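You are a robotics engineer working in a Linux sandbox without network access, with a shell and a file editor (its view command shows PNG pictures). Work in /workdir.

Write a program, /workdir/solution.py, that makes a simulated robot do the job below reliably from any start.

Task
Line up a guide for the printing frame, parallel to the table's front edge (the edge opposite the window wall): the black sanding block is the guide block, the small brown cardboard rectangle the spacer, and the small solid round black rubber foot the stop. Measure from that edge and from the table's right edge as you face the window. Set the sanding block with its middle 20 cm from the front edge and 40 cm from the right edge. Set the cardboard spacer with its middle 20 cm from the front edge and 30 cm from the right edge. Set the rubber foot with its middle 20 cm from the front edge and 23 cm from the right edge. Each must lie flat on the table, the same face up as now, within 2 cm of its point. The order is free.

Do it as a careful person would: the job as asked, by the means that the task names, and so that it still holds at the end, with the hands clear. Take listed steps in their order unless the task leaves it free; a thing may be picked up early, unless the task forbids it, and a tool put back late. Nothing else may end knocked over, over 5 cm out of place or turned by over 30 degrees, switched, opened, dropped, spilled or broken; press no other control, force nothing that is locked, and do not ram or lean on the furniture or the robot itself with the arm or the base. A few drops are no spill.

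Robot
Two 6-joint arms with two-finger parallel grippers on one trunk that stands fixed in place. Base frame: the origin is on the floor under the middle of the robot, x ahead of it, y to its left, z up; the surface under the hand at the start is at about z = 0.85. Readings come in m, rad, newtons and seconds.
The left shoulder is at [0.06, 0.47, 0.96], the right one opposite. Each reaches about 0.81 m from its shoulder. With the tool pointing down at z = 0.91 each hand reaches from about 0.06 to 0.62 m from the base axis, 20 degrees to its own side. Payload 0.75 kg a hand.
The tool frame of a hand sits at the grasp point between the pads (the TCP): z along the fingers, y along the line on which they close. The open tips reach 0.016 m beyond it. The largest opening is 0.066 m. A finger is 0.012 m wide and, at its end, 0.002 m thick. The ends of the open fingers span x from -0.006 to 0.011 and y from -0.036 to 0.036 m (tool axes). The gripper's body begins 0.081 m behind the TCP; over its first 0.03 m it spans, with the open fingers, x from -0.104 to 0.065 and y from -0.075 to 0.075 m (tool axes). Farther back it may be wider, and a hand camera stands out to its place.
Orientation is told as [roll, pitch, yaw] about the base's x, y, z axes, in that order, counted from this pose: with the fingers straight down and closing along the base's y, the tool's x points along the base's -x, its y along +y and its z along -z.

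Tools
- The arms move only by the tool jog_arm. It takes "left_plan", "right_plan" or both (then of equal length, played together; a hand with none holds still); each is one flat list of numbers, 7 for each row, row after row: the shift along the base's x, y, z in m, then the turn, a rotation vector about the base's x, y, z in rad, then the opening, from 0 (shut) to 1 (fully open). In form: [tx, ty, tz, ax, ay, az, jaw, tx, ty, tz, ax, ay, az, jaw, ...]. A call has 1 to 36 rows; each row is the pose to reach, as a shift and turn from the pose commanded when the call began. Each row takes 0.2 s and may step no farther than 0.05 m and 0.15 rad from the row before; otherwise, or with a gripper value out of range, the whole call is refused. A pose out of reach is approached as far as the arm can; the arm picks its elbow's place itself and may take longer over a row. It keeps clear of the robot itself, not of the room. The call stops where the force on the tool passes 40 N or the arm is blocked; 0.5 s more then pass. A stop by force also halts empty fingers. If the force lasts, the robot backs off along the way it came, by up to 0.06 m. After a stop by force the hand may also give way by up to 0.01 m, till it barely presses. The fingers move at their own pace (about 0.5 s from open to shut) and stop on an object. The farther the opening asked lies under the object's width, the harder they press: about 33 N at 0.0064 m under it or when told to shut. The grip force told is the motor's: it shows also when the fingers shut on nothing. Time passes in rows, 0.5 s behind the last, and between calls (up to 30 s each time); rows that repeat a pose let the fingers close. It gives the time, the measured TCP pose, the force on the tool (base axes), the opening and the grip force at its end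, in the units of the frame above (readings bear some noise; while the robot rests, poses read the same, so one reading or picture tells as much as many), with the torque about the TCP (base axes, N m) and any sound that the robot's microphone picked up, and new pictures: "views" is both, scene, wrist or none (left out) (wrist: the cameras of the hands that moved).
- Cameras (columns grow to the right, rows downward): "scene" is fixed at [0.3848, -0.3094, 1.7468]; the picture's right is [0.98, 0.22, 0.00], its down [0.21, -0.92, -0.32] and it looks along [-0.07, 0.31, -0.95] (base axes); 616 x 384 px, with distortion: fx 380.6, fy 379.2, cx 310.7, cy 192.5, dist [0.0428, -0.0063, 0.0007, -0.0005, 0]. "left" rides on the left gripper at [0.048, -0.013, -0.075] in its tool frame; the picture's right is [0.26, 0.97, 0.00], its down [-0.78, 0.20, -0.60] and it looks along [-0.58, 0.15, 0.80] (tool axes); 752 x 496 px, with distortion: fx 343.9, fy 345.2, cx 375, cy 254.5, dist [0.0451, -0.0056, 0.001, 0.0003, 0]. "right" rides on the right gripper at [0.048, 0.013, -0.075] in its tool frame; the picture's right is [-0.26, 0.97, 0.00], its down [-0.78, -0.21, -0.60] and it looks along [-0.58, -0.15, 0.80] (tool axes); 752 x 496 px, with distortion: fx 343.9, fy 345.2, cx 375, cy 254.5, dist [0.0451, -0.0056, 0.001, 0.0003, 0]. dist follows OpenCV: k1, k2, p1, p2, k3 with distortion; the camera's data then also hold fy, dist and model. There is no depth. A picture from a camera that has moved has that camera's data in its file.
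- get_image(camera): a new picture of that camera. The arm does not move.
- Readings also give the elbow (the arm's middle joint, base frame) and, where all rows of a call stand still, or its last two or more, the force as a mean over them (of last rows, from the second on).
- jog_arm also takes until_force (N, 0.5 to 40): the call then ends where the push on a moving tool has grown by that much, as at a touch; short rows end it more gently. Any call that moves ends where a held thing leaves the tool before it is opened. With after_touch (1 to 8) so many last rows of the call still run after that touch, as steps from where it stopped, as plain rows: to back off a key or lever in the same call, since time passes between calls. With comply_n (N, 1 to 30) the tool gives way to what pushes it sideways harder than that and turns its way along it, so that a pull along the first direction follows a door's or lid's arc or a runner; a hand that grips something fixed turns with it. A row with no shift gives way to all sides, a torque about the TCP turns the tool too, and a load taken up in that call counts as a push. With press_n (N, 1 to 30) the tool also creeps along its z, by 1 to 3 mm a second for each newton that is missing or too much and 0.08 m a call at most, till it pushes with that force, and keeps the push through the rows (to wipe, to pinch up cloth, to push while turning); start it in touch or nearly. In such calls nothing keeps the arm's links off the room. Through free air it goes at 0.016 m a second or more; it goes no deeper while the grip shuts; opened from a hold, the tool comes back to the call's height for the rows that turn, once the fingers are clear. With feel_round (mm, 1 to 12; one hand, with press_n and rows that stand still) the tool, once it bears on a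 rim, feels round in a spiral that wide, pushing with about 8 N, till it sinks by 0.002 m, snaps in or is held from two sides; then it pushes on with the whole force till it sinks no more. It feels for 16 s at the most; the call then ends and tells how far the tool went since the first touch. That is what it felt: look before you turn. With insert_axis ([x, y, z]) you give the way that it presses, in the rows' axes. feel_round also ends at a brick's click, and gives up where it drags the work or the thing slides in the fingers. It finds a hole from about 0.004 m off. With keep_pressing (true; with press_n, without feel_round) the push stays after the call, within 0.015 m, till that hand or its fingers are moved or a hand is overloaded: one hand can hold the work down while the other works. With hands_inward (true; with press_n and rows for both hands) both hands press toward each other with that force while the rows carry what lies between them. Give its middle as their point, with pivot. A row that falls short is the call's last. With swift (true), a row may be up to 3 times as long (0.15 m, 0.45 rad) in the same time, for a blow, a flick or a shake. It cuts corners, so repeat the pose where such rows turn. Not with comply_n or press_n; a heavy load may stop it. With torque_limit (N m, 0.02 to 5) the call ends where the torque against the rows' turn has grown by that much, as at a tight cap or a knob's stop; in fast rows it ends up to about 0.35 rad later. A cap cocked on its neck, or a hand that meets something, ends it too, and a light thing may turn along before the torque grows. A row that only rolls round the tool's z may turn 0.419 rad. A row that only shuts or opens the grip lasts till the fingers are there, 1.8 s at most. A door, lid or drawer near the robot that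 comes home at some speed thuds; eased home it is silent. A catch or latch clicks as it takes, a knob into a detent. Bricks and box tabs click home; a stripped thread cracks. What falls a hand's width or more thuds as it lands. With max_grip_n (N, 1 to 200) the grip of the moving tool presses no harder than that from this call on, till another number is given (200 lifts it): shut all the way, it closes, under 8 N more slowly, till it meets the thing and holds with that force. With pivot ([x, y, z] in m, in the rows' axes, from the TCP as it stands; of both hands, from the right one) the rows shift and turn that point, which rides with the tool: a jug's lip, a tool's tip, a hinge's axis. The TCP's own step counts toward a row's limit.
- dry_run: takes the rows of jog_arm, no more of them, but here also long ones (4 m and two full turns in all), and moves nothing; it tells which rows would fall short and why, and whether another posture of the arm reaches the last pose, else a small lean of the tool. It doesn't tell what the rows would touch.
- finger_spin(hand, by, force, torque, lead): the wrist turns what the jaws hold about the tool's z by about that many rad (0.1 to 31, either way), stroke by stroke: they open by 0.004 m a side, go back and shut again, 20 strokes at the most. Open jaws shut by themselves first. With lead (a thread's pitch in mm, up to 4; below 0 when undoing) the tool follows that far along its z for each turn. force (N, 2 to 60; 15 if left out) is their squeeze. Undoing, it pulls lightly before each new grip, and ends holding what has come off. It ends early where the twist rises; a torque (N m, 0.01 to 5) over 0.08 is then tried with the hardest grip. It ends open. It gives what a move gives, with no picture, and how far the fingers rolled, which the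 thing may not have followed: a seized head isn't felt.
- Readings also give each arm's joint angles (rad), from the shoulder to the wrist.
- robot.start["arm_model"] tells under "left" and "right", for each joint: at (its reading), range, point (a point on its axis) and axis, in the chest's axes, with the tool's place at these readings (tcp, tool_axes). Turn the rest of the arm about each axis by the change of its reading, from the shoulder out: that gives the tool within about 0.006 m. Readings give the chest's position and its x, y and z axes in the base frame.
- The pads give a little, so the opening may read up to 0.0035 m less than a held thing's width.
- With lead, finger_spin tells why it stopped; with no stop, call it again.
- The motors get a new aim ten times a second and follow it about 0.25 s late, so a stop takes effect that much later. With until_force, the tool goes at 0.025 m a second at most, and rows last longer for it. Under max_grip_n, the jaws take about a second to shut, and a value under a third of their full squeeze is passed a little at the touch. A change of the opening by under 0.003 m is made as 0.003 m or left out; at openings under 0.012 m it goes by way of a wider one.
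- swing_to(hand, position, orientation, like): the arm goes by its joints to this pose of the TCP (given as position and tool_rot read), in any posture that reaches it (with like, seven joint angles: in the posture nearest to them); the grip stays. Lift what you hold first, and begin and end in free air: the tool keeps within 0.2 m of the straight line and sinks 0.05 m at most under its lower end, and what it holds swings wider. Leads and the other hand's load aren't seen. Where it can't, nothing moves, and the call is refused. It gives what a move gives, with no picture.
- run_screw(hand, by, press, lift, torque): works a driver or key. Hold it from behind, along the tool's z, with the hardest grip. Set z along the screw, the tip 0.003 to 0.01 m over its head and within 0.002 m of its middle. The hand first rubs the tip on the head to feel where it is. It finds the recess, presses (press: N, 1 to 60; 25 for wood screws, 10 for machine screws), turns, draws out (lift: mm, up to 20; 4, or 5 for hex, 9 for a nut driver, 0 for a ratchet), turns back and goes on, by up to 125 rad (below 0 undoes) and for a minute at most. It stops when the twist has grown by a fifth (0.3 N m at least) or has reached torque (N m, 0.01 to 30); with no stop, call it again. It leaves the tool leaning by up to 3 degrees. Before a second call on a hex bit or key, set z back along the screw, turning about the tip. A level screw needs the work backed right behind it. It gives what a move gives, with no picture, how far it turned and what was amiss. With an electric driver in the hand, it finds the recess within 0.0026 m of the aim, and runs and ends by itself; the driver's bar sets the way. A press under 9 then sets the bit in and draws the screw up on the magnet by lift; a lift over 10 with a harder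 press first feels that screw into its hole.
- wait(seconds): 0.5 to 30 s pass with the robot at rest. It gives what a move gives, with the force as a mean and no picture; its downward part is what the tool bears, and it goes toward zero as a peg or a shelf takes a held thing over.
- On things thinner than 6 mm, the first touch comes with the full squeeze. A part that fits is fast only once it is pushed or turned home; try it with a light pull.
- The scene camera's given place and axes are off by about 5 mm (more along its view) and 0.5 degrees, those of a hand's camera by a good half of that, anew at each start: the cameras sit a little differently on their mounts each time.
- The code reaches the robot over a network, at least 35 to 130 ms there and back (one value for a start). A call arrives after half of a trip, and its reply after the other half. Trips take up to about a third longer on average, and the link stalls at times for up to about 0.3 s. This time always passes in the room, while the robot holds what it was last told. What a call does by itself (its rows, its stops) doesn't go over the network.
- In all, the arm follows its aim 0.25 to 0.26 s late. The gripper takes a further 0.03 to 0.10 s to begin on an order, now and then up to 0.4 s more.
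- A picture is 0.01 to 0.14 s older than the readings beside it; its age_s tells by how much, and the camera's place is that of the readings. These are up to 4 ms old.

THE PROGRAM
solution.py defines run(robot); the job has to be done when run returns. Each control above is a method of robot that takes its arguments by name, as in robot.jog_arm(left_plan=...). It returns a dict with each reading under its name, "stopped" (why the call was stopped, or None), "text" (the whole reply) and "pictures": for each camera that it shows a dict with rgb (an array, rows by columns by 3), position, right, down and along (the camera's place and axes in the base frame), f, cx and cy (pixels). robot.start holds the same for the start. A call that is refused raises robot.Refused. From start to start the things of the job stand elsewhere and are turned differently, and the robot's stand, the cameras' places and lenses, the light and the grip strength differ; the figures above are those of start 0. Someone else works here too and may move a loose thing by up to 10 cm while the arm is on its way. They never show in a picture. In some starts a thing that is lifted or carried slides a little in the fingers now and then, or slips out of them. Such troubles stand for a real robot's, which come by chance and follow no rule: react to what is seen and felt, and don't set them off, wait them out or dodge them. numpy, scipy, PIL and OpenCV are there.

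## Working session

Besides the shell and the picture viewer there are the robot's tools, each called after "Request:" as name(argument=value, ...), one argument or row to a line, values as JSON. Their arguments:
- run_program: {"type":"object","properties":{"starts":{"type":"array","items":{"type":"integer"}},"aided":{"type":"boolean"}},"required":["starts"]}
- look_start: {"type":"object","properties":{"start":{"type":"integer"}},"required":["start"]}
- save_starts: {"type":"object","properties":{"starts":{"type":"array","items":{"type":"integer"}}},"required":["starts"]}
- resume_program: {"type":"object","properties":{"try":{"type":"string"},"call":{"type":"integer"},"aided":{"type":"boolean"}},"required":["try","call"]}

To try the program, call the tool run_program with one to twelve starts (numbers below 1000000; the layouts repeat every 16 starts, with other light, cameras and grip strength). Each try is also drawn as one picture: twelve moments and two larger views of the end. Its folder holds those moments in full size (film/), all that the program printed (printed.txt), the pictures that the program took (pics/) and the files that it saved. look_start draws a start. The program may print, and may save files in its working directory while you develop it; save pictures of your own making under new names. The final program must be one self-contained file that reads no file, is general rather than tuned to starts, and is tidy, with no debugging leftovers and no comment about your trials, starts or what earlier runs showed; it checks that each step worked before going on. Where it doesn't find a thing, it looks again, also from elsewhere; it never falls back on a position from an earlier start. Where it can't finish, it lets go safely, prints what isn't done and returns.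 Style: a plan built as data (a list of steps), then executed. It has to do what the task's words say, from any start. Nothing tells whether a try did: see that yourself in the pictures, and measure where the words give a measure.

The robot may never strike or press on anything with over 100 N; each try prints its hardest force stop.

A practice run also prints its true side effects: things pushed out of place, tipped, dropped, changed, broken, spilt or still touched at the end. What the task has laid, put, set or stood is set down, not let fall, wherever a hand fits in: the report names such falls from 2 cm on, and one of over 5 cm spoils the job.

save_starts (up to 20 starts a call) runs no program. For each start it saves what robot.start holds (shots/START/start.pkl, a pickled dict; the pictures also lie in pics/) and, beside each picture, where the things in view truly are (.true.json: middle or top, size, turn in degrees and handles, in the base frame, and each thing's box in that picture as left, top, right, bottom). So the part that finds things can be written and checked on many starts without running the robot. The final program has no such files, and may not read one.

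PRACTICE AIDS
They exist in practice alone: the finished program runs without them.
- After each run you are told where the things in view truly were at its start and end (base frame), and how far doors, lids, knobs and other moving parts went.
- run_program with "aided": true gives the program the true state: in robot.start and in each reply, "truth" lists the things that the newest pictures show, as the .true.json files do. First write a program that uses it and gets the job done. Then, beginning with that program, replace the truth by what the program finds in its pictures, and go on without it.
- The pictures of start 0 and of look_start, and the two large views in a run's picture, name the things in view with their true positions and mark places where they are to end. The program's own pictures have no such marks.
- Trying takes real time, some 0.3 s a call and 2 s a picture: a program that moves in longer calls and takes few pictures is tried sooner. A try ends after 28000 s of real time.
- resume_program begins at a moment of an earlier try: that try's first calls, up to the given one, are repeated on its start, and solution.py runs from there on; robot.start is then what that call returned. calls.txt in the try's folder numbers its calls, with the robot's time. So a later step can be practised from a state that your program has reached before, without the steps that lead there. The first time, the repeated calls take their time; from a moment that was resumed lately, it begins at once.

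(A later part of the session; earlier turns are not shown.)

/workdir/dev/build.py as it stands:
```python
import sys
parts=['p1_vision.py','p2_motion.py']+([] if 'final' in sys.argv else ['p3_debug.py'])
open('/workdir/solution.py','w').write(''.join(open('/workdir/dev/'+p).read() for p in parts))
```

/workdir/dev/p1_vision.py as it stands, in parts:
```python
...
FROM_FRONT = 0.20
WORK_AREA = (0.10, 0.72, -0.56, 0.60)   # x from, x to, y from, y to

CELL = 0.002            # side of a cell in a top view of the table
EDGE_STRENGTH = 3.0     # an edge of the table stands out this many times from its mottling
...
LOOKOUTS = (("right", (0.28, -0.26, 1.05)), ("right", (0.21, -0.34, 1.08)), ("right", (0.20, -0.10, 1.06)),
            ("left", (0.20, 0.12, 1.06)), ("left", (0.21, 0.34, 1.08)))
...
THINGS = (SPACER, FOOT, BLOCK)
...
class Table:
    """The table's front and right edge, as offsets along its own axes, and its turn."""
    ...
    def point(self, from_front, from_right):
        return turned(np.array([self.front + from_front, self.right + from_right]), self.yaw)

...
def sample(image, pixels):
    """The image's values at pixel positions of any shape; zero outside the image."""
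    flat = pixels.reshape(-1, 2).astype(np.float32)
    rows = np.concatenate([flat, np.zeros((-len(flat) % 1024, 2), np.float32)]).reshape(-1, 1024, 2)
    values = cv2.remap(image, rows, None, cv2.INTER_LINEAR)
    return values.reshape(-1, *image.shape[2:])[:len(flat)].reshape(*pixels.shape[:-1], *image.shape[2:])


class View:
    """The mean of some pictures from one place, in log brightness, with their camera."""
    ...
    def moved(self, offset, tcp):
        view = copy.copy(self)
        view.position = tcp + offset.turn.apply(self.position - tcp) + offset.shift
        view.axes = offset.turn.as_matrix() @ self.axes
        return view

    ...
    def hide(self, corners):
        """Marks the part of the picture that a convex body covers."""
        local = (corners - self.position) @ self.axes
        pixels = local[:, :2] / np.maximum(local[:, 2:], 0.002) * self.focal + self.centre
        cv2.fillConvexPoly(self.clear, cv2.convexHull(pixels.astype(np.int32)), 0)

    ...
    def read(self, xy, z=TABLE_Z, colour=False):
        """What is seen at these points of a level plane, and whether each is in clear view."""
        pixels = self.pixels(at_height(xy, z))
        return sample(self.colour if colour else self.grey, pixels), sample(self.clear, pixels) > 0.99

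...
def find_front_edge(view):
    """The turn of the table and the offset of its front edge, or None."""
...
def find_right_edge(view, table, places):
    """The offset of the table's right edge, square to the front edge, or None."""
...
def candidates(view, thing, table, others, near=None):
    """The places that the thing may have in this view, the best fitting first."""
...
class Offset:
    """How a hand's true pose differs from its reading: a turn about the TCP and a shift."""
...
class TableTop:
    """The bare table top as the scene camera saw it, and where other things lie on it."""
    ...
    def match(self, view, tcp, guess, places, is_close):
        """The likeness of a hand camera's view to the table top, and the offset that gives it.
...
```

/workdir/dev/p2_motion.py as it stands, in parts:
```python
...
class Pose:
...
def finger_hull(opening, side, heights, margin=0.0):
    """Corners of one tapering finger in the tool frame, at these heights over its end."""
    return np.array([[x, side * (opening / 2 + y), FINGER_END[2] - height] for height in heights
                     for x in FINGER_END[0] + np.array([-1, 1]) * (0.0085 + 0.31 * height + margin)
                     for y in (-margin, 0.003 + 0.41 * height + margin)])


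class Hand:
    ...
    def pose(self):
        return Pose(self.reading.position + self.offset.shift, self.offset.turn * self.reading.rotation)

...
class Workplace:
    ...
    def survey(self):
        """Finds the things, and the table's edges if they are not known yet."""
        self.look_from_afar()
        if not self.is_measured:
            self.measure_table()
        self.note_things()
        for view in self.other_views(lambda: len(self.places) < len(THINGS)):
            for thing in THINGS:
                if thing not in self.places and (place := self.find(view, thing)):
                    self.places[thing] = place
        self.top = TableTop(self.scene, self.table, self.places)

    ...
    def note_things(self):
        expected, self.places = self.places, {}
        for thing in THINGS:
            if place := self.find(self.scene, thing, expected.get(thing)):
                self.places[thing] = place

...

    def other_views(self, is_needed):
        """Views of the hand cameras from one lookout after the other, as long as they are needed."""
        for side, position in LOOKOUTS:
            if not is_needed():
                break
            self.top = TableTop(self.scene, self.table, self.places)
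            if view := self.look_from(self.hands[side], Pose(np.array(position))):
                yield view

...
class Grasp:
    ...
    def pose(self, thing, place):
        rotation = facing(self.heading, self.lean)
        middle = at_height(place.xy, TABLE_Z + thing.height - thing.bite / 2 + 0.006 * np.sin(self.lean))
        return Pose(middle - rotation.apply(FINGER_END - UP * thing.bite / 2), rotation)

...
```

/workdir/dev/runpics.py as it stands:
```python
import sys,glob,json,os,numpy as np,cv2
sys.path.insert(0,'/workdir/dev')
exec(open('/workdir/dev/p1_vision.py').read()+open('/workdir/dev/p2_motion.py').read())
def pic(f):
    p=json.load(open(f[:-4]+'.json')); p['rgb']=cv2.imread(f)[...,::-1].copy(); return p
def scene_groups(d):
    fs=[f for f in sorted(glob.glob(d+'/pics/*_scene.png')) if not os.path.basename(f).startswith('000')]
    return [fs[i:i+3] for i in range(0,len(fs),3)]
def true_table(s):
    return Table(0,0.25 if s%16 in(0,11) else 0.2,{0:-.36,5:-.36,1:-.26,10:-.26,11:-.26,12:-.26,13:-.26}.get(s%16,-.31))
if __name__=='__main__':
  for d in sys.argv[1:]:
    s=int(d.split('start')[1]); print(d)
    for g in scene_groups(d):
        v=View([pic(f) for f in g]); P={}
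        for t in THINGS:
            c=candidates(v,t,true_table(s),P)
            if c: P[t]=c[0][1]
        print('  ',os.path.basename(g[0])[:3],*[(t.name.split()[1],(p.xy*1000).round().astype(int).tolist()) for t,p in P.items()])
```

View /workdir/dev/a.png

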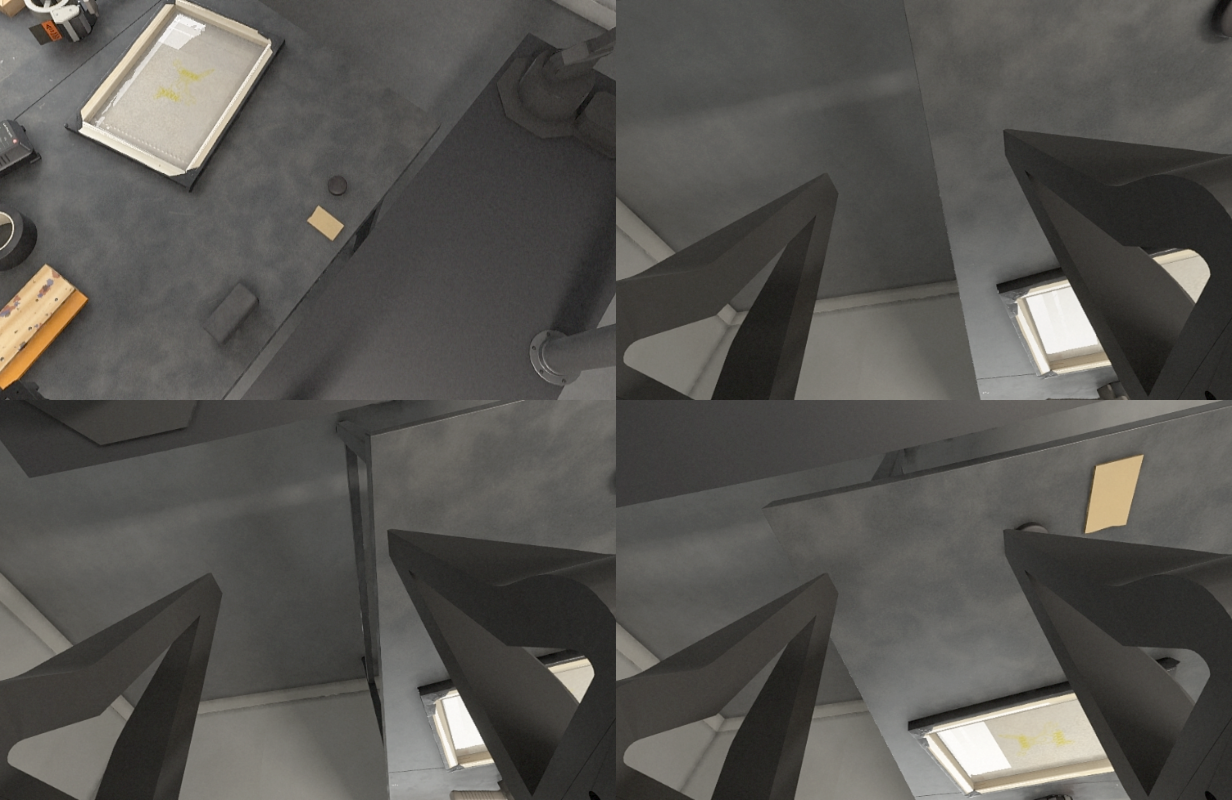

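```bash
cd /workdir/dev && cat > t9.py <<'EOF'
from runpics import *
for d in sys.argv[1:]:
    s=int(d.split('start')[1]); G=scene_groups(d); v=View([pic(f) for f in G[0]])
    front=find_front_edge(v); table=Table(*front,WORK_AREA[2]); P={}
    for t in THINGS:
        c=candidates(v,t,table,P)
        if c: P[t]=c[0][1]
    r0=find_right_edge(v,table,P); out='%d true %.0f scene %s'%(s,true_table(s).right*1000,r0 and round(r0*1000,1))
    W=[f for f in sorted(glob.glob(d+'/pics/*_right.png'))[1:] if f<G[1][0]]
    for f in W[:3]:
        p=pic(f); w=View([p])
        if abs(np.arctan2(p['along'][1],p['along'][0])-np.radians(-14.5))>0.1 or p['position'][2]<1.11: continue
        tcp=w.position+(0.048,-0.013,-0.075); pose=Pose(tcp)
        for side in (-1,1): w.hide(pose.point(finger_hull(0.066,side,(-0.004,0.071),0.003)))
        out+=' | y%.0f:'%(tcp[1]*1000)
        for bound in (-0.20,-0.24,true_table(s).right):
            tb=replace(table,right=bound); like,off=TableTop(v,tb,P).match(w,tcp,Offset(),P,False)
            r=find_right_edge(w.moved(off,tcp),tb,P)
            out+=' (%.2f %s)'%(like,r and round(r*1000,1))
    print(out,flush=True)
EOF
cd /workdir/runs; L=$(ls -d 012_start* 010_start*); (python ../dev/t9.py $(echo $L | cut -d' ' -f1-12) > /tmp/a.txt & python ../dev/t9.py $(echo $L | cut -d' ' -f13-) > /tmp/b.txt; wait); cat /tmp/a.txt /tmp/b.txt
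```

```text
1 true -260 scene -270.7 | y-264: (0.93 -271.7) (0.93 -270.7) (0.93 -270.6)
10 true -260 scene -258.1 | y-265: (0.81 -258.4) (0.75 -258.1) (0.75 -258.2)
108 true -260 scene -267.6 | y-264: (0.00 -265.2) (0.84 -267.8) (0.86 -267.8)
112 true -360 scene -357.6 | y-262: (0.86 -360.3) (0.91 -356.7) (0.87 -357.7)
36 true -310 scene -312.3 | y-257: (0.95 -313.0) (0.93 -313.8) (0.93 -314.0)
4 true -310 scene -305.5 | y-262: (0.89 -302.2) (0.94 -305.1) (0.94 -305.6)
5 true -360 scene -353.3 | y-266: (0.94 -360.1) (0.90 -354.0) (0.90 -354.0)
53 true -360 scene None | y-262: (0.97 -355.6) (0.90 -360.1) (0.93 -359.9) | y-332: (0.39 None) (0.96 -360.1) (0.95 -360.2)
6 true -310 scene -321.7 | y-264: (0.94 -320.5) (0.92 -320.6) (0.90 -323.1)
70 true -310 scene -324.0 | y-264: (0.90 -321.4) (0.89 -321.7) (0.88 -323.8)
84 true -310 scene -316.1 | y-263: (0.97 -315.3) (0.96 -315.9) (0.96 -316.2)
9 true -310 scene -324.1 | y-264: (0.43 -276.1) (0.89 -323.9) (0.89 -324.1)
1008 true -360 scene -360.3 | y-263: (0.90 -362.3) (0.88 -358.3) (0.86 -360.3)
1009 true -260 scene -264.4 | y-262: (0.89 -262.6) (0.89 -264.0) (0.90 -264.2)
1010 true -310 scene -310.0 | y-259: (0.87 -308.5) (0.92 -309.7) (0.91 -310.4)
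1011 true -310 scene -317.8 | y-263: (0.89 -318.5) (0.88 -317.7) (0.91 -317.8)
1012 true -310 scene -313.7 | y-264: (0.94 -306.0) (0.94 -313.6) (0.93 -314.4)
1013 true -360 scene -352.0 | y-265: (0.98 -353.9) (0.94 -353.8) (0.91 -353.8)
1014 true -310 scene -314.4 | y-264: (0.97 -310.6) (0.84 -314.2) (0.84 -315.4)
1015 true -310 scene -319.5 | y-266: (0.70 -319.8) (0.79 -319.9) (0.87 -319.8)
1016 true -310 scene -313.8 | y-261: (0.00 -306.3) (0.91 -313.9) (0.93 -314.2)
1017 true -310 scene -308.2 | y-264: (0.75 -302.0) (0.78 -306.8) (0.90 -308.0)
1018 true -260 scene None | y-264: (0.72 -272.7) (0.84 -275.7) (0.83 -276.0) | y-334: (0.83 -278.1) (0.82 -275.7) (0.82 -275.7) | y-104: (0.88 -273.7) (0.86 -273.7) (0.86 None)
1019 true -260 scene -256.3 | y-261: (0.91 -255.6) (0.91 -255.2) (0.92 -255.4)
```

```bash
cd /workdir/dev && python - <<'EOF'
v=open('p1_vision.py').read(); p=open('p2_motion.py').read()
def sub(s,a,b):
    assert s.count(a)==1,(s.count(a),a)
    return s.replace(a,b)
v=sub(v,'''WORK_AREA = (0.10, 0.72, -0.56, 0.60)   # x from, x to, y from, y to
''','''WORK_AREA = (0.10, 0.72, -0.56, 0.60)   # x from, x to, y from, y to
SURELY_TABLE = -0.24    # until the right edge is seen, nothing beyond this y is taken for table top
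''')
p=sub(p,'''        self.note_things()
        sightings = []
        for view in itertools.chain([self.scene], self.other_views(lambda: not self.is_measured)):
''','''        self.note_things()
        self.table = Table(*front, SURELY_TABLE)
        sightings = []
        for view in itertools.chain([self.scene], self.other_views(lambda: not self.is_measured, rounds=2)):
''')
p=sub(p,'''    def other_views(self, is_needed):
''','''    def other_views(self, is_needed, rounds=1):
''')
p=sub(p,'''        for side, position in LOOKOUTS:
''','''        for side, position in LOOKOUTS * rounds:
''')
open('p1_vision.py','w').write(v); open('p2_motion.py','w').write(p)
EOF
python build.py final && md5sum ../solution.py && cat > chk.py <<'EOF'
# paste-free check is not possible: truth only comes in the tool reply
EOF
rm chk.py; ls /workdir/runs/012_start1008; cat /workdir/runs/012_start1008/printed.txt
```

```text
b05815784958902d41596784dcfd6a12  ../solution.py
calls.txt
film
film.png
pics
printed.txt
solution.py
Looking again: the fingers missed the rubber foot
```

Request:
run_program(
  starts=[1020,1021,1022,1023,2000,2001,2002,2005,2010,2011,2026,2029],
)

```text
start 1020: the program ran to its end; ended at 216 s after 155 calls; force stops 0; side effects: none; picture: runs/014_start1020/film.png
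truly, at the start (base frame, m): sanding block middle [0.3, 0.117, 0.87], turned -90.0 degrees; work table middle [0.865, 0.504, 0.425], turned -90.0 degrees; cardboard spacer middle [0.286, -0.081, 0.852], turned -90.0 degrees; rubber foot middle [0.315, -0.166, 0.856], turned 60.0 degrees; printing screen middle [0.7, 0.027, 0.859], turned -77.0 degrees
truly, at the end (base frame, m): sanding block middle [0.401, 0.138, 0.87], turned -90.0 degrees; work table middle [0.865, 0.504, 0.425], turned -90.0 degrees; cardboard spacer middle [0.4, 0.042, 0.852], turned -90.0 degrees; rubber foot middle [0.403, -0.028, 0.856], turned 60.0 degrees; squeegee middle [0.544, 0.549, 0.861], turned -86.0 degrees

start 1021: the program ran to its end; ended at 265 s after 193 calls; force stops 0; side effects: none; picture: runs/014_start1021/film.png
truly, at the start (base frame, m): sanding block middle [0.264, 0.207, 0.87], turned -90.0 degrees; work table middle [0.865, 0.504, 0.425], turned -90.0 degrees; cardboard spacer middle [0.26, 0.101, 0.852], turned -90.0 degrees; rubber foot middle [0.284, -0.022, 0.856], turned 69.0 degrees; squeegee middle [0.544, 0.55, 0.861], turned -86.0 degrees; cloth tape roll middle [0.705, 0.485, 0.874], turned -90.0 degrees
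truly, at the end (base frame, m): sanding block middle [0.396, 0.13, 0.87], turned -90.0 degrees; work table middle [0.865, 0.504, 0.425], turned -90.0 degrees; cardboard spacer middle [0.398, 0.032, 0.852], turned -90.0 degrees; rubber foot middle [0.401, -0.035, 0.856], turned 70.0 degrees; squeegee middle [0.544, 0.55, 0.861], turned -86.0 degrees; long tape strip middle [0.539, 0.835, 0.857], its own corners [[0.509, 0.973, 0.86], [0.522, 0.699, 0.883], [0.569, 0.699, 0.874], [0.557, 0.975, 0.864]], 100% lying open
Looking again: the fingers missed the cardboard spacer

start 1022: the program ran to its end; ended at 218 s after 159 calls; force stops 0; side effects: none; picture: runs/014_start1022/film.png
truly, at the start (base frame, m): sanding block middle [0.3, 0.15, 0.87], turned -90.0 degrees; work table middle [0.865, 0.454, 0.425], turned -90.0 degrees; cardboard spacer middle [0.294, -0.068, 0.852], turned -90.0 degrees; rubber foot middle [0.333, -0.276, 0.856], turned -30.0 degrees; printing screen middle [0.7, -0.023, 0.859], turned -77.0 degrees
truly, at the end (base frame, m): sanding block middle [0.4, 0.085, 0.87], turned -90.0 degrees; work table middle [0.865, 0.454, 0.425], turned -90.0 degrees; cardboard spacer middle [0.401, -0.013, 0.852], turned -90.0 degrees; rubber foot middle [0.4, -0.081, 0.856], turned -31.0 degrees; squeegee middle [0.544, 0.499, 0.861], turned -86.0 degrees

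start 1023: the program ran to its end; ended at 258 s after 185 calls; force stops 0; side effects: none; picture: runs/014_start1023/film.png
truly, at the start (base frame, m): sanding block middle [0.3, 0.231, 0.87], turned -90.0 degrees; work table middle [0.865, 0.454, 0.425], turned -90.0 degrees; cardboard spacer middle [0.284, 0.063, 0.852], turned -90.0 degrees; rubber foot middle [0.287, -0.042, 0.856], turned 79.0 degrees; squeegee middle [0.544, 0.499, 0.861], turned -86.0 degrees; printing screen middle [0.7, -0.023, 0.859], turned -77.0 degrees; clear tape strip middle [0.725, -0.123, 0.852], its own corners [[0.605, -0.127, 0.852], [0.616, -0.174, 0.852], [0.845, -0.118, 0.852], [0.834, -0.071, 0.852]], 100% lying open; cloth tape roll middle [0.705, 0.435, 0.874], turned -90.0 degrees
truly, at the end (base frame, m): sanding block middle [0.403, 0.088, 0.87], turned -90.0 degrees; work table middle [0.865, 0.454, 0.425], turned -90.0 degrees; cardboard spacer middle [0.402, -0.008, 0.852], turned -90.0 degrees; rubber foot middle [0.401, -0.079, 0.856], turned 79.0 degrees; squeegee middle [0.544, 0.499, 0.861], turned -86.0 degrees
Looking again: the fingers missed the cardboard spacer

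start 2000: the program ran to its end; ended at 267 s after 206 calls; force stops 0; side effects: none; picture: runs/014_start2000/film.png
truly, at the start (base frame, m): sanding block middle [0.335, 0.047, 0.87], turned -90.0 degrees; work table middle [0.915, 0.404, 0.425], turned -90.0 degrees; cardboard spacer middle [0.345, -0.045, 0.852], turned -90.0 degrees; rubber foot middle [0.361, -0.325, 0.856], turned 51.0 degrees
truly, at the end (base frame, m): sanding block middle [0.446, 0.03, 0.87], turned -91.0 degrees; work table middle [0.915, 0.404, 0.425], turned -90.0 degrees; cardboard spacer middle [0.446, -0.067, 0.852], turned -89.0 degrees; rubber foot middle [0.451, -0.134, 0.856], turned 51.0 degrees

start 2001: the program ran to its end; ended at 282 s after 196 calls; force stops 0; side effects: none; picture: runs/014_start2001/film.png
truly, at the start (base frame, m): sanding block middle [0.266, 0.292, 0.87], turned -90.0 degrees; work table middle [0.865, 0.504, 0.425], turned -90.0 degrees; cardboard spacer middle [0.276, 0.099, 0.852], turned -90.0 degrees; rubber foot middle [0.248, -0.159, 0.856], turned 60.0 degrees; printing screen middle [0.7, 0.027, 0.859], turned -77.0 degrees; clear tape strip middle [0.725, -0.073, 0.852], its own corners [[0.605, -0.077, 0.852], [0.616, -0.124, 0.852], [0.845, -0.068, 0.852], [0.834, -0.021, 0.852]], 100% lying open
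truly, at the end (base frame, m): sanding block middle [0.402, 0.134, 0.87], turned -90.0 degrees; work table middle [0.865, 0.504, 0.425], turned -90.0 degrees; cardboard spacer middle [0.397, 0.04, 0.852], turned -90.0 degrees; rubber foot middle [0.402, -0.031, 0.856], turned 56.0 degrees; squeegee middle [0.544, 0.549, 0.861], turned -86.0 degrees; long tape strip middle [0.539, 0.835, 0.857], its own corners [[0.509, 0.973, 0.86], [0.522, 0.699, 0.883], [0.569, 0.699, 0.874], [0.557, 0.974, 0.864]], 100% lying open
Looking again: the fingers missed the rubber foot

start 2002: the program ran to its end; ended at 277 s after 193 calls; force stops 0; side effects: none; picture: runs/014_start2002/film.png
truly, at the start (base frame, m): sanding block middle [0.275, 0.101, 0.87], turned -90.0 degrees; work table middle [0.865, 0.454, 0.425], turned -90.0 degrees; cardboard spacer middle [0.282, -0.041, 0.852], turned -90.0 degrees; rubber foot middle [0.307, -0.226, 0.856], turned -123.0 degrees; clear tape strip middle [0.725, -0.123, 0.852], its own corners [[0.605, -0.127, 0.852], [0.616, -0.174, 0.852], [0.845, -0.118, 0.852], [0.834, -0.071, 0.852]], 100% lying open; printing screen middle [0.7, -0.023, 0.859], turned -77.0 degrees
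truly, at the end (base frame, m): sanding block middle [0.401, 0.086, 0.87], turned -90.0 degrees; work table middle [0.865, 0.454, 0.425], turned -90.0 degrees; cardboard spacer middle [0.403, -0.009, 0.852], turned -90.0 degrees; rubber foot middle [0.399, -0.081, 0.856], turned -123.0 degrees
Looking again: the fingers missed the cardboard spacer

start 2005: the program ran to its end; ended at 231 s after 170 calls; force stops 0; side effects: none; picture: runs/014_start2005/film.png
truly, at the start (base frame, m): sanding block middle [0.265, 0.112, 0.87], turned -90.0 degrees; work table middle [0.865, 0.404, 0.425], turned -90.0 degrees; cardboard spacer middle [0.278, 0.019, 0.852], turned -90.0 degrees; rubber foot middle [0.283, -0.189, 0.856], turned 110.0 degrees; clear tape strip middle [0.725, -0.173, 0.852], its own corners [[0.605, -0.177, 0.852], [0.616, -0.224, 0.852], [0.845, -0.168, 0.852], [0.834, -0.121, 0.852]], 100% lying open; printing screen middle [0.7, -0.073, 0.859], turned -77.0 degrees
truly, at the end (base frame, m): sanding block middle [0.399, 0.033, 0.87], turned -90.0 degrees; work table middle [0.865, 0.404, 0.425], turned -90.0 degrees; cardboard spacer middle [0.399, -0.062, 0.852], turned -89.0 degrees; rubber foot middle [0.397, -0.131, 0.856], turned 109.0 degrees; squeegee middle [0.544, 0.449, 0.861], turned -86.0 degrees; long tape strip middle [0.539, 0.735, 0.857], its own corners [[0.509, 0.873, 0.86], [0.522, 0.599, 0.883], [0.569, 0.599, 0.874], [0.557, 0.874, 0.864]], 100% lying open; short tape strip middle [0.597, 0.67, 0.855], its own corners [[0.587, 0.726, 0.851], [0.582, 0.617, 0.866], [0.606, 0.616, 0.863], [0.611, 0.724, 0.852]], 100% lying open; release paper middle [0.586, 0.735, 0.859], its own corners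 [[0.495, 0.886, 0.863], [0.51, 0.584, 0.893], [0.676, 0.584, 0.862], [0.663, 0.886, 0.887]], 100% lying open; short tape strip middle [0.638, 0.67, 0.852], its own corners [[0.618, 0.722, 0.852], [0.636, 0.615, 0.86], [0.659, 0.618, 0.857], [0.642, 0.726, 0.852]], 100% lying open; short tape strip middle [0.592, 0.805, 0.854], its own corners [[0.574, 0.857, 0.861], [0.587, 0.749, 0.852], [0.611, 0.752, 0.851], [0.597, 0.859, 0.865]], 100% lying open

start 2010: the program ran to its end; ended at 220 s after 162 calls; force stops 0; side effects: none; picture: runs/014_start2010/film.png
truly, at the start (base frame, m): sanding block middle [0.276, 0.312, 0.87], turned -90.0 degrees; work table middle [0.865, 0.504, 0.425], turned -90.0 degrees; cardboard spacer middle [0.254, 0.072, 0.852], turned -90.0 degrees; rubber foot middle [0.284, -0.003, 0.856], turned -102.0 degrees; squeegee middle [0.544, 0.549, 0.861], turned -86.0 degrees
truly, at the end (base frame, m): sanding block middle [0.402, 0.138, 0.87], turned -89.0 degrees; work table middle [0.865, 0.504, 0.425], turned -90.0 degrees; cardboard spacer middle [0.401, 0.04, 0.852], turned -90.0 degrees; rubber foot middle [0.402, -0.03, 0.856], turned -102.0 degrees; squeegee middle [0.544, 0.549, 0.861], turned -86.0 degrees

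start 2011: the program ran to its end; ended at 278 s after 193 calls; force stops 0; side effects: none; picture: runs/014_start2011/film.png
truly, at the start (base frame, m): sanding block middle [0.352, 0.303, 0.87], turned -90.0 degrees; work table middle [0.915, 0.504, 0.425], turned -90.0 degrees; cardboard spacer middle [0.337, 0.099, 0.852], turned -90.0 degrees; rubber foot middle [0.326, -0.013, 0.856], turned 109.0 degrees; squeegee middle [0.594, 0.55, 0.861], turned -86.0 degrees
truly, at the end (base frame, m): sanding block middle [0.452, 0.135, 0.87], turned -90.0 degrees; work table middle [0.915, 0.504, 0.425], turned -90.0 degrees; cardboard spacer middle [0.45, 0.041, 0.852], turned -89.0 degrees; rubber foot middle [0.452, -0.031, 0.856], turned 109.0 degrees; squeegee middle [0.594, 0.55, 0.861], turned -86.0 degrees
Looking again: the fingers missed the cardboard spacer

start 2026: the program ran to its end; ended at 229 s after 164 calls; force stops 0; side effects: none; picture: runs/014_start2026/film.png
truly, at the start (base frame, m): sanding block middle [0.276, 0.312, 0.87], turned -90.0 degrees; work table middle [0.865, 0.504, 0.425], turned -90.0 degrees; cardboard spacer middle [0.254, 0.072, 0.852], turned -90.0 degrees; rubber foot middle [0.284, -0.003, 0.856], turned -102.0 degrees; printing screen middle [0.7, 0.027, 0.859], turned -77.0 degrees; clear tape strip middle [0.725, -0.073, 0.852], its own corners [[0.605, -0.077, 0.852], [0.616, -0.124, 0.852], [0.845, -0.068, 0.852], [0.834, -0.021, 0.852]], 100% lying open
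truly, at the end (base frame, m): sanding block middle [0.401, 0.136, 0.87], turned -89.0 degrees; work table middle [0.865, 0.504, 0.425], turned -90.0 degrees; cardboard spacer middle [0.4, 0.034, 0.852], turned -90.0 degrees; rubber foot middle [0.403, -0.032, 0.856], turned -102.0 degrees; squeegee middle [0.544, 0.549, 0.861], turned -86.0 degrees

start 2029: the program ran to its end; ended at 222 s after 162 calls; force stops 0; side effects: none; picture: runs/014_start2029/film.png
truly, at the start (base frame, m): sanding block middle [0.264, 0.207, 0.87], turned -90.0 degrees; work table middle [0.865, 0.504, 0.425], turned -90.0 degrees; cardboard spacer middle [0.26, 0.101, 0.852], turned -90.0 degrees; rubber foot middle [0.284, -0.022, 0.856], turned 69.0 degrees
truly, at the end (base frame, m): sanding block middle [0.402, 0.139, 0.87], turned -90.0 degrees; work table middle [0.865, 0.504, 0.425], turned -90.0 degrees; cardboard spacer middle [0.399, 0.041, 0.852], turned -91.0 degrees; rubber foot middle [0.4, -0.029, 0.856], turned 69.0 degrees; squeegee middle [0.544, 0.55, 0.861], turned -86.0 degrees
```

View /workdir/runs/014_start2000/film.png

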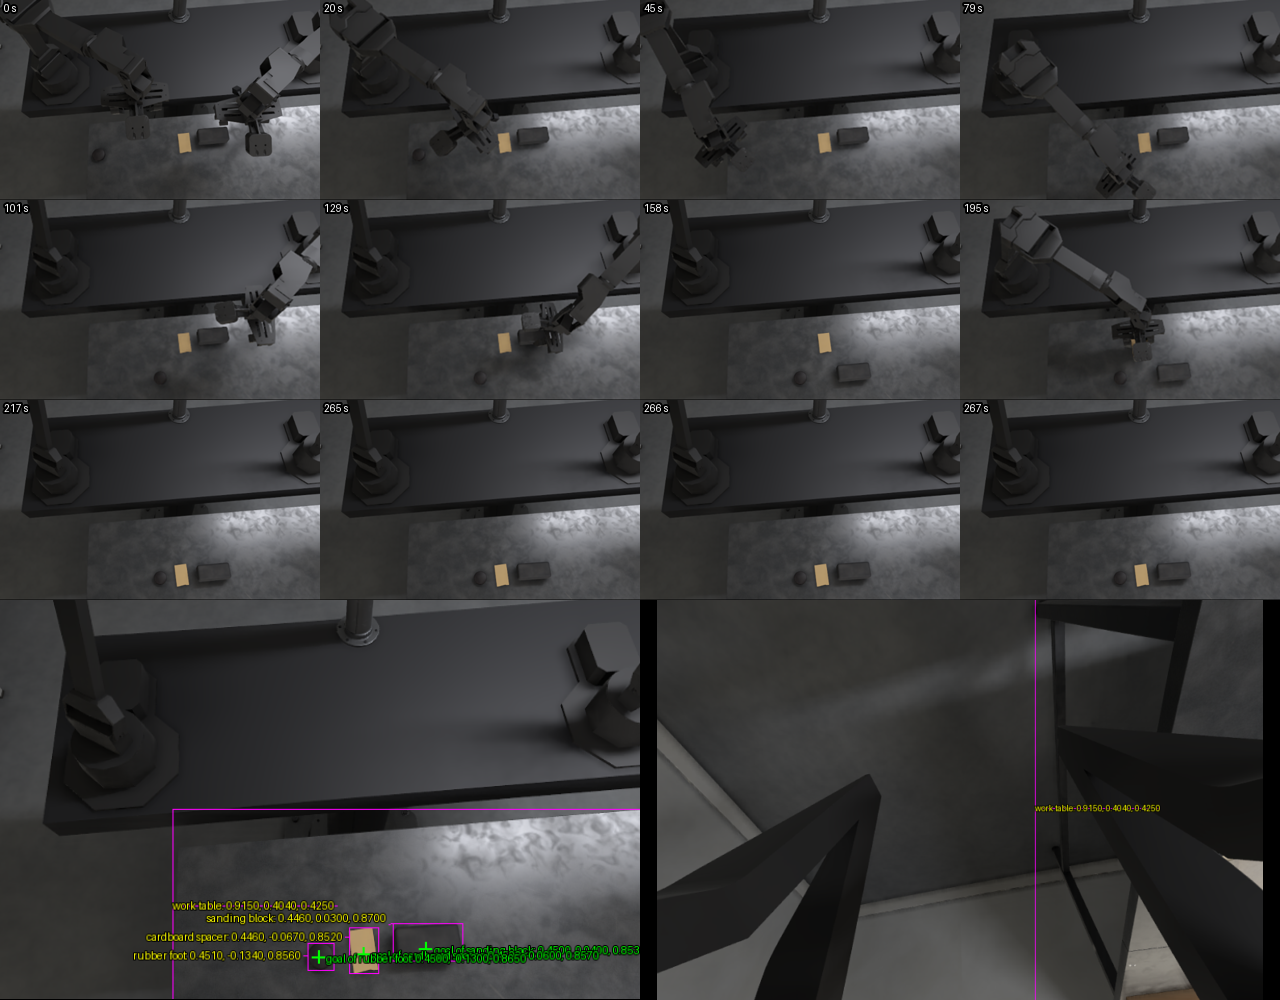

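```bash
cd /workdir/runs && python ../dev/runpics.py 014_start2000 014_start1021 014_start1023 014_start2001 014_start2002 014_start2011
```

```text
014_start2000
   004 ('spacer', [341, -35]) ('foot', [357, -317]) ('block', [330, 58])
   074 ('spacer', [341, -35]) ('foot', [447, -125]) ('block', [330, 58])
   135 ('spacer', [341, -35]) ('foot', [447, -126]) ('block', [450, 40])
   187 ('spacer', [444, -57]) ('foot', [446, -125]) ('block', [450, 40])
   190 ('spacer', [444, -57]) ('foot', [446, -125]) ('block', [450, 40])
   232 ('spacer', [444, -57]) ('foot', [446, -125]) ('block', [447, 40])
   235 ('spacer', [444, -57]) ('foot', [447, -126]) ('block', [447, 40])
014_start1021
   004 ('spacer', [260, 98]) ('foot', [282, -27]) ('block', [263, 206])
   054 ('spacer', [271, 39]) ('foot', [282, -27]) ('block', [263, 206])
   114 ('spacer', [271, 39]) ('foot', [402, -40]) ('block', [263, 206])
   169 ('spacer', [400, 27]) ('foot', [402, -40]) ('block', [263, 206])
   218 ('spacer', [400, 27]) ('foot', [402, -40]) ('block', [396, 127])
   221 ('spacer', [400, 27]) ('foot', [402, -40]) ('block', [396, 127])
014_start1023
   004 ('spacer', [287, 58]) ('foot', [289, -45]) ('block', [302, 223])
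   049 ('spacer', [323, 2]) ('foot', [289, -45]) ('block', [302, 224])
   103 ('spacer', [323, 3]) ('foot', [401, -82]) ('block', [302, 224])
   154 ('spacer', [403, -13]) ('foot', [401, -82]) ('block', [302, 224])
   211 ('spacer', [403, -13]) ('foot', [401, -82]) ('block', [403, 85])
   214 ('spacer', [403, -13]) ('foot', [401, -82]) ('block', [403, 85])
014_start2001
   004 ('spacer', [275, 113]) ('foot', [245, -145]) ('block', [265, 306])
   069 ('spacer', [396, 55]) ('foot', [245, -146]) ('block', [264, 306])
   113 ('spacer', [396, 55]) ('foot', [271, -199]) ('block', [264, 306])
   172 ('spacer', [396, 55]) ('foot', [402, -17]) ('block', [265, 306])
   223 ('spacer', [396, 55]) ('foot', [402, -17]) ('block', [400, 150])
   226 ('spacer', [396, 55]) ('foot', [402, -17]) ('block', [400, 150])
014_start2002
   004 ('spacer', [285, -40]) ('foot', [312, -223]) ('block', [278, 101])
   051 ('spacer', [318, 25]) ('foot', [312, -223]) ('block', [278, 101])
   109 ('spacer', [318, 25]) ('foot', [401, -78]) ('block', [278, 101])
   164 ('spacer', [318, 25]) ('foot', [401, -78]) ('block', [403, 87])
   220 ('spacer', [405, -8]) ('foot', [401, -81]) ('block', [403, 86])
   223 ('spacer', [405, -8]) ('foot', [401, -78]) ('block', [403, 86])
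014_start2011
   004 ('spacer', [338, 101]) ('foot', [327, -10]) ('block', [351, 304])
   053 ('spacer', [386, 35]) ('foot', [327, -10]) ('block', [351, 304])
   110 ('spacer', [450, 44]) ('foot', [327, -10]) ('block', [351, 304])
   171 ('spacer', [450, 44]) ('foot', [452, -28]) ('block', [351, 304])
   220 ('spacer', [450, 44]) ('foot', [452, -28]) ('block', [453, 139])
   223 ('spacer', [450, 44]) ('foot', [452, -28]) ('block', [453, 139])
```

Request:
run_program(
  starts=[30003,30004,30006,30007,30008,30009,30012,30014,30015,41232,41243,41249],
)

```text
start 30003: the program ran to its end; ended at 210 s after 157 calls; force stops 0; side effects: none; picture: runs/015_start30003/film.png
truly, at the start (base frame, m): sanding block middle [0.296, 0.213, 0.87], turned -90.0 degrees; work table middle [0.865, 0.454, 0.425], turned -90.0 degrees; cardboard spacer middle [0.315, -0.06, 0.852], turned -90.0 degrees; rubber foot middle [0.282, -0.152, 0.856], turned -70.0 degrees
truly, at the end (base frame, m): sanding block middle [0.401, 0.087, 0.87], turned -91.0 degrees; work table middle [0.865, 0.454, 0.425], turned -90.0 degrees; cardboard spacer middle [0.401, -0.01, 0.852], turned -91.0 degrees; rubber foot middle [0.403, -0.081, 0.856], turned -69.0 degrees

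start 30004: the program ran to its end; ended at 263 s after 185 calls; force stops 0; side effects: none; picture: runs/015_start30004/film.png
truly, at the start (base frame, m): sanding block middle [0.27, 0.137, 0.87], turned -90.0 degrees; work table middle [0.865, 0.454, 0.425], turned -90.0 degrees; cardboard spacer middle [0.28, -0.062, 0.852], turned -90.0 degrees; rubber foot middle [0.261, -0.238, 0.856], turned 16.0 degrees; printing screen middle [0.7, -0.022, 0.859], turned -77.0 degrees; clear tape strip middle [0.725, -0.122, 0.852], its own corners [[0.605, -0.127, 0.852], [0.616, -0.174, 0.852], [0.845, -0.118, 0.852], [0.834, -0.071, 0.852]], 100% lying open
truly, at the end (base frame, m): sanding block middle [0.399, 0.088, 0.87], turned -89.0 degrees; work table middle [0.865, 0.454, 0.425], turned -90.0 degrees; cardboard spacer middle [0.4, -0.012, 0.852], turned -90.0 degrees; rubber foot middle [0.402, -0.081, 0.856], turned 16.0 degrees; squeegee middle [0.544, 0.5, 0.861], turned -86.0 degrees; release paper middle [0.585, 0.785, 0.859], its own corners [[0.495, 0.936, 0.863], [0.509, 0.634, 0.893], [0.676, 0.634, 0.862], [0.662, 0.937, 0.887]], 100% lying open
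Looking again: the fingers missed the cardboard spacer

start 30006: the program ran to its end; ended at 260 s after 187 calls; force stops 0; side effects: none; picture: runs/015_start30006/film.png
truly, at the start (base frame, m): sanding block middle [0.285, 0.094, 0.87], turned -90.0 degrees; work table middle [0.865, 0.454, 0.425], turned -90.0 degrees; cardboard spacer middle [0.29, -0.021, 0.852], turned -90.0 degrees; rubber foot middle [0.268, -0.121, 0.856], turned 4.0 degrees; printing screen middle [0.7, -0.022, 0.859], turned -77.0 degrees; squeegee middle [0.544, 0.5, 0.861], turned -86.0 degrees
truly, at the end (base frame, m): sanding block middle [0.402, 0.088, 0.87], turned -91.0 degrees; work table middle [0.865, 0.454, 0.425], turned -90.0 degrees; cardboard spacer middle [0.403, -0.013, 0.852], turned -89.0 degrees; rubber foot middle [0.403, -0.082, 0.856], turned 10.0 degrees; squeegee middle [0.544, 0.5, 0.861], turned -86.0 degrees
Looking again: the fingers missed the rubber foot

start 30007: the program ran to its end; ended at 263 s after 195 calls; force stops 0; side effects: none; picture: runs/015_start30007/film.png
truly, at the start (base frame, m): sanding block middle [0.306, 0.204, 0.87], turned -90.0 degrees; work table middle [0.865, 0.454, 0.425], turned -90.0 degrees; cardboard spacer middle [0.288, -0.082, 0.852], turned -90.0 degrees; rubber foot middle [0.272, -0.144, 0.856], turned 69.0 degrees; printing screen middle [0.7, -0.022, 0.859], turned -77.0 degrees; clear tape strip middle [0.725, -0.122, 0.852], its own corners [[0.605, -0.127, 0.852], [0.616, -0.174, 0.852], [0.845, -0.118, 0.852], [0.834, -0.071, 0.852]], 100% lying open
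truly, at the end (base frame, m): sanding block middle [0.403, 0.084, 0.87], turned -91.0 degrees; work table middle [0.865, 0.454, 0.425], turned -90.0 degrees; cardboard spacer middle [0.403, -0.011, 0.852], turned -90.0 degrees; rubber foot middle [0.403, -0.077, 0.856], turned 66.0 degrees; squeegee middle [0.544, 0.5, 0.861], turned -86.0 degrees
Looking again: the fingers missed the rubber foot

start 30008: the program ran to its end; ended at 218 s after 161 calls; force stops 0; side effects: none; picture: runs/015_start30008/film.png
truly, at the start (base frame, m): sanding block middle [0.261, 0.214, 0.87], turned -90.0 degrees; work table middle [0.865, 0.454, 0.425], turned -90.0 degrees; cardboard spacer middle [0.278, -0.069, 0.852], turned -90.0 degrees; rubber foot middle [0.284, -0.15, 0.856], turned -86.0 degrees; printing screen middle [0.7, -0.022, 0.859], turned -77.0 degrees
truly, at the end (base frame, m): sanding block middle [0.401, 0.087, 0.87], turned -90.0 degrees; work table middle [0.865, 0.454, 0.425], turned -90.0 degrees; cardboard spacer middle [0.402, -0.009, 0.852], turned -90.0 degrees; rubber foot middle [0.4, -0.08, 0.856], turned -88.0 degrees

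start 30009: the program ran to its end; ended at 219 s after 156 calls; force stops 0; side effects: none; picture: runs/015_start30009/film.png
truly, at the start (base frame, m): sanding block middle [0.28, 0.092, 0.87], turned -90.0 degrees; work table middle [0.865, 0.454, 0.425], turned -90.0 degrees; cardboard spacer middle [0.298, -0.003, 0.852], turned -90.0 degrees; rubber foot middle [0.301, -0.096, 0.856], turned 23.0 degrees; printing screen middle [0.7, -0.023, 0.859], turned -77.0 degrees
truly, at the end (base frame, m): sanding block middle [0.399, 0.088, 0.87], turned -90.0 degrees; work table middle [0.865, 0.454, 0.425], turned -90.0 degrees; cardboard spacer middle [0.4, -0.009, 0.852], turned -90.0 degrees; rubber foot middle [0.401, -0.079, 0.856], turned 22.0 degrees; squeegee middle [0.544, 0.499, 0.861], turned -86.0 degrees

start 30012: the program ran to its end; ended at 261 s after 193 calls; force stops 0; side effects: none; picture: runs/015_start30012/film.png
truly, at the start (base frame, m): sanding block middle [0.3, 0.117, 0.87], turned -90.0 degrees; work table middle [0.865, 0.504, 0.425], turned -90.0 degrees; cardboard spacer middle [0.286, -0.081, 0.852], turned -90.0 degrees; rubber foot middle [0.315, -0.166, 0.856], turned 60.0 degrees; printing screen middle [0.7, 0.028, 0.859], turned -77.0 degrees; clear tape strip middle [0.725, -0.072, 0.852], its own corners [[0.605, -0.077, 0.852], [0.616, -0.124, 0.852], [0.845, -0.068, 0.852], [0.834, -0.021, 0.852]], 100% lying open
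truly, at the end (base frame, m): sanding block middle [0.401, 0.131, 0.87], turned -91.0 degrees; work table middle [0.865, 0.504, 0.425], turned -90.0 degrees; cardboard spacer middle [0.397, 0.036, 0.852], turned -91.0 degrees; rubber foot middle [0.399, -0.034, 0.856], turned 61.0 degrees
Looking again: the fingers missed the cardboard spacer

start 30014: the program ran to its end; ended at 213 s after 162 calls; force stops 0; side effects: none; picture: runs/015_start30014/film.png
truly, at the start (base frame, m): sanding block middle [0.3, 0.15, 0.87], turned -90.0 degrees; work table middle [0.865, 0.454, 0.425], turned -90.0 degrees; cardboard spacer middle [0.294, -0.068, 0.852], turned -90.0 degrees; rubber foot middle [0.333, -0.276, 0.856], turned -30.0 degrees; printing screen middle [0.7, -0.022, 0.859], turned -77.0 degrees
truly, at the end (base frame, m): sanding block middle [0.401, 0.088, 0.87], turned -89.0 degrees; work table middle [0.865, 0.454, 0.425], turned -90.0 degrees; cardboard spacer middle [0.401, -0.011, 0.852], turned -89.0 degrees; rubber foot middle [0.399, -0.08, 0.856], turned -30.0 degrees; squeegee middle [0.544, 0.5, 0.861], turned -86.0 degrees

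start 30015: the program ran to its end; ended at 259 s after 188 calls; force stops 0; side effects: none; picture: runs/015_start30015/film.png
truly, at the start (base frame, m): sanding block middle [0.3, 0.231, 0.87], turned -90.0 degrees; work table middle [0.865, 0.454, 0.425], turned -90.0 degrees; cardboard spacer middle [0.284, 0.063, 0.852], turned -90.0 degrees; rubber foot middle [0.287, -0.042, 0.856], turned 79.0 degrees; squeegee middle [0.544, 0.5, 0.861], turned -86.0 degrees; printing screen middle [0.7, -0.022, 0.859], turned -77.0 degrees; clear tape strip middle [0.725, -0.122, 0.852], its own corners [[0.605, -0.127, 0.852], [0.616, -0.174, 0.852], [0.845, -0.118, 0.852], [0.834, -0.071, 0.852]], 100% lying open; cloth tape roll middle [0.705, 0.435, 0.874], turned -90.0 degrees
truly, at the end (base frame, m): sanding block middle [0.4, 0.085, 0.87], turned -90.0 degrees; work table middle [0.865, 0.454, 0.425], turned -90.0 degrees; cardboard spacer middle [0.399, -0.013, 0.852], turned -90.0 degrees; rubber foot middle [0.4, -0.083, 0.856], turned 79.0 degrees; squeegee middle [0.544, 0.5, 0.861], turned -86.0 degrees; long tape strip middle [0.539, 0.785, 0.857], its own corners [[0.509, 0.923, 0.86], [0.522, 0.649, 0.883], [0.569, 0.649, 0.874], [0.557, 0.925, 0.864]], 100% lying open; short tape strip middle [0.596, 0.72, 0.855], its own corners [[0.587, 0.776, 0.851], [0.582, 0.667, 0.866], [0.606, 0.666, 0.863], [0.611, 0.774, 0.852]], 100% lying open; release paper middle [0.585, 0.785, 0.859], its own corners [[0.495, 0.936, 0.863], [0.509, 0.634, 0.893], [0.676, 0.634, 0.862], [0.662, 0.937, 0.887]], 100% lying open; short tape strip middle [0.638, 0.72, 0.852], its own corners [[0.618, 0.773, 0.852], [0.636, 0.665, 0.86], [0.659, 0.668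, 0.857], [0.641, 0.776, 0.852]], 100% lying open
Looking again: the fingers missed the cardboard spacer

start 41232: the program ran to its end; ended at 226 s after 162 calls; force stops 0; side effects: none; picture: runs/015_start41232/film.png
truly, at the start (base frame, m): sanding block middle [0.335, 0.047, 0.87], turned -90.0 degrees; work table middle [0.915, 0.404, 0.425], turned -90.0 degrees; cardboard spacer middle [0.345, -0.045, 0.852], turned -90.0 degrees; rubber foot middle [0.361, -0.325, 0.856], turned 51.0 degrees
truly, at the end (base frame, m): sanding block middle [0.452, 0.037, 0.87], turned -90.0 degrees; work table middle [0.915, 0.404, 0.425], turned -90.0 degrees; cardboard spacer middle [0.449, -0.059, 0.852], turned -89.0 degrees; rubber foot middle [0.451, -0.131, 0.856], turned 51.0 degrees; squeegee middle [0.594, 0.449, 0.861], turned -86.0 degrees; long tape strip middle [0.589, 0.735, 0.857], its own corners [[0.559, 0.873, 0.86], [0.572, 0.599, 0.883], [0.619, 0.599, 0.874], [0.607, 0.874, 0.864]], 100% lying open; short tape strip middle [0.647, 0.67, 0.855], its own corners [[0.637, 0.726, 0.851], [0.632, 0.617, 0.866], [0.656, 0.616, 0.863], [0.661, 0.724, 0.852]], 100% lying open; release paper middle [0.636, 0.735, 0.859], its own corners [[0.545, 0.886, 0.863], [0.56, 0.584, 0.893], [0.726, 0.584, 0.862], [0.713, 0.886, 0.887]], 100% lying open

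start 41243: the program ran to its end; ended at 224 s after 167 calls; force stops 0; side effects: none; picture: runs/015_start41243/film.png
truly, at the start (base frame, m): sanding block middle [0.352, 0.303, 0.87], turned -90.0 degrees; work table middle [0.915, 0.504, 0.425], turned -90.0 degrees; cardboard spacer middle [0.337, 0.099, 0.852], turned -90.0 degrees; rubber foot middle [0.326, -0.013, 0.856], turned 109.0 degrees; squeegee middle [0.594, 0.55, 0.861], turned -86.0 degrees
truly, at the end (base frame, m): sanding block middle [0.453, 0.134, 0.87], turned -89.0 degrees; work table middle [0.915, 0.504, 0.425], turned -90.0 degrees; cardboard spacer middle [0.449, 0.04, 0.852], turned -90.0 degrees; rubber foot middle [0.453, -0.028, 0.856], turned 106.0 degrees; squeegee middle [0.594, 0.55, 0.861], turned -86.0 degrees

start 41249: the program ran to its end; ended at 218 s after 164 calls; force stops 0; side effects: none; picture: runs/015_start41249/film.png
truly, at the start (base frame, m): sanding block middle [0.266, 0.292, 0.87], turned -90.0 degrees; work table middle [0.865, 0.504, 0.425], turned -90.0 degrees; cardboard spacer middle [0.276, 0.099, 0.852], turned -90.0 degrees; rubber foot middle [0.248, -0.159, 0.856], turned 60.0 degrees; squeegee middle [0.544, 0.549, 0.861], turned -86.0 degrees; printing screen middle [0.7, 0.027, 0.859], turned -77.0 degrees
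truly, at the end (base frame, m): sanding block middle [0.4, 0.133, 0.87], turned -91.0 degrees; work table middle [0.865, 0.504, 0.425], turned -90.0 degrees; cardboard spacer middle [0.398, 0.037, 0.852], turned -90.0 degrees; rubber foot middle [0.401, -0.033, 0.856], turned 60.0 degrees; squeegee middle [0.544, 0.549, 0.861], turned -86.0 degrees; long tape strip middle [0.539, 0.835, 0.857], its own corners [[0.509, 0.973, 0.86], [0.522, 0.699, 0.883], [0.569, 0.699, 0.874], [0.557, 0.974, 0.864]], 100% lying open
```

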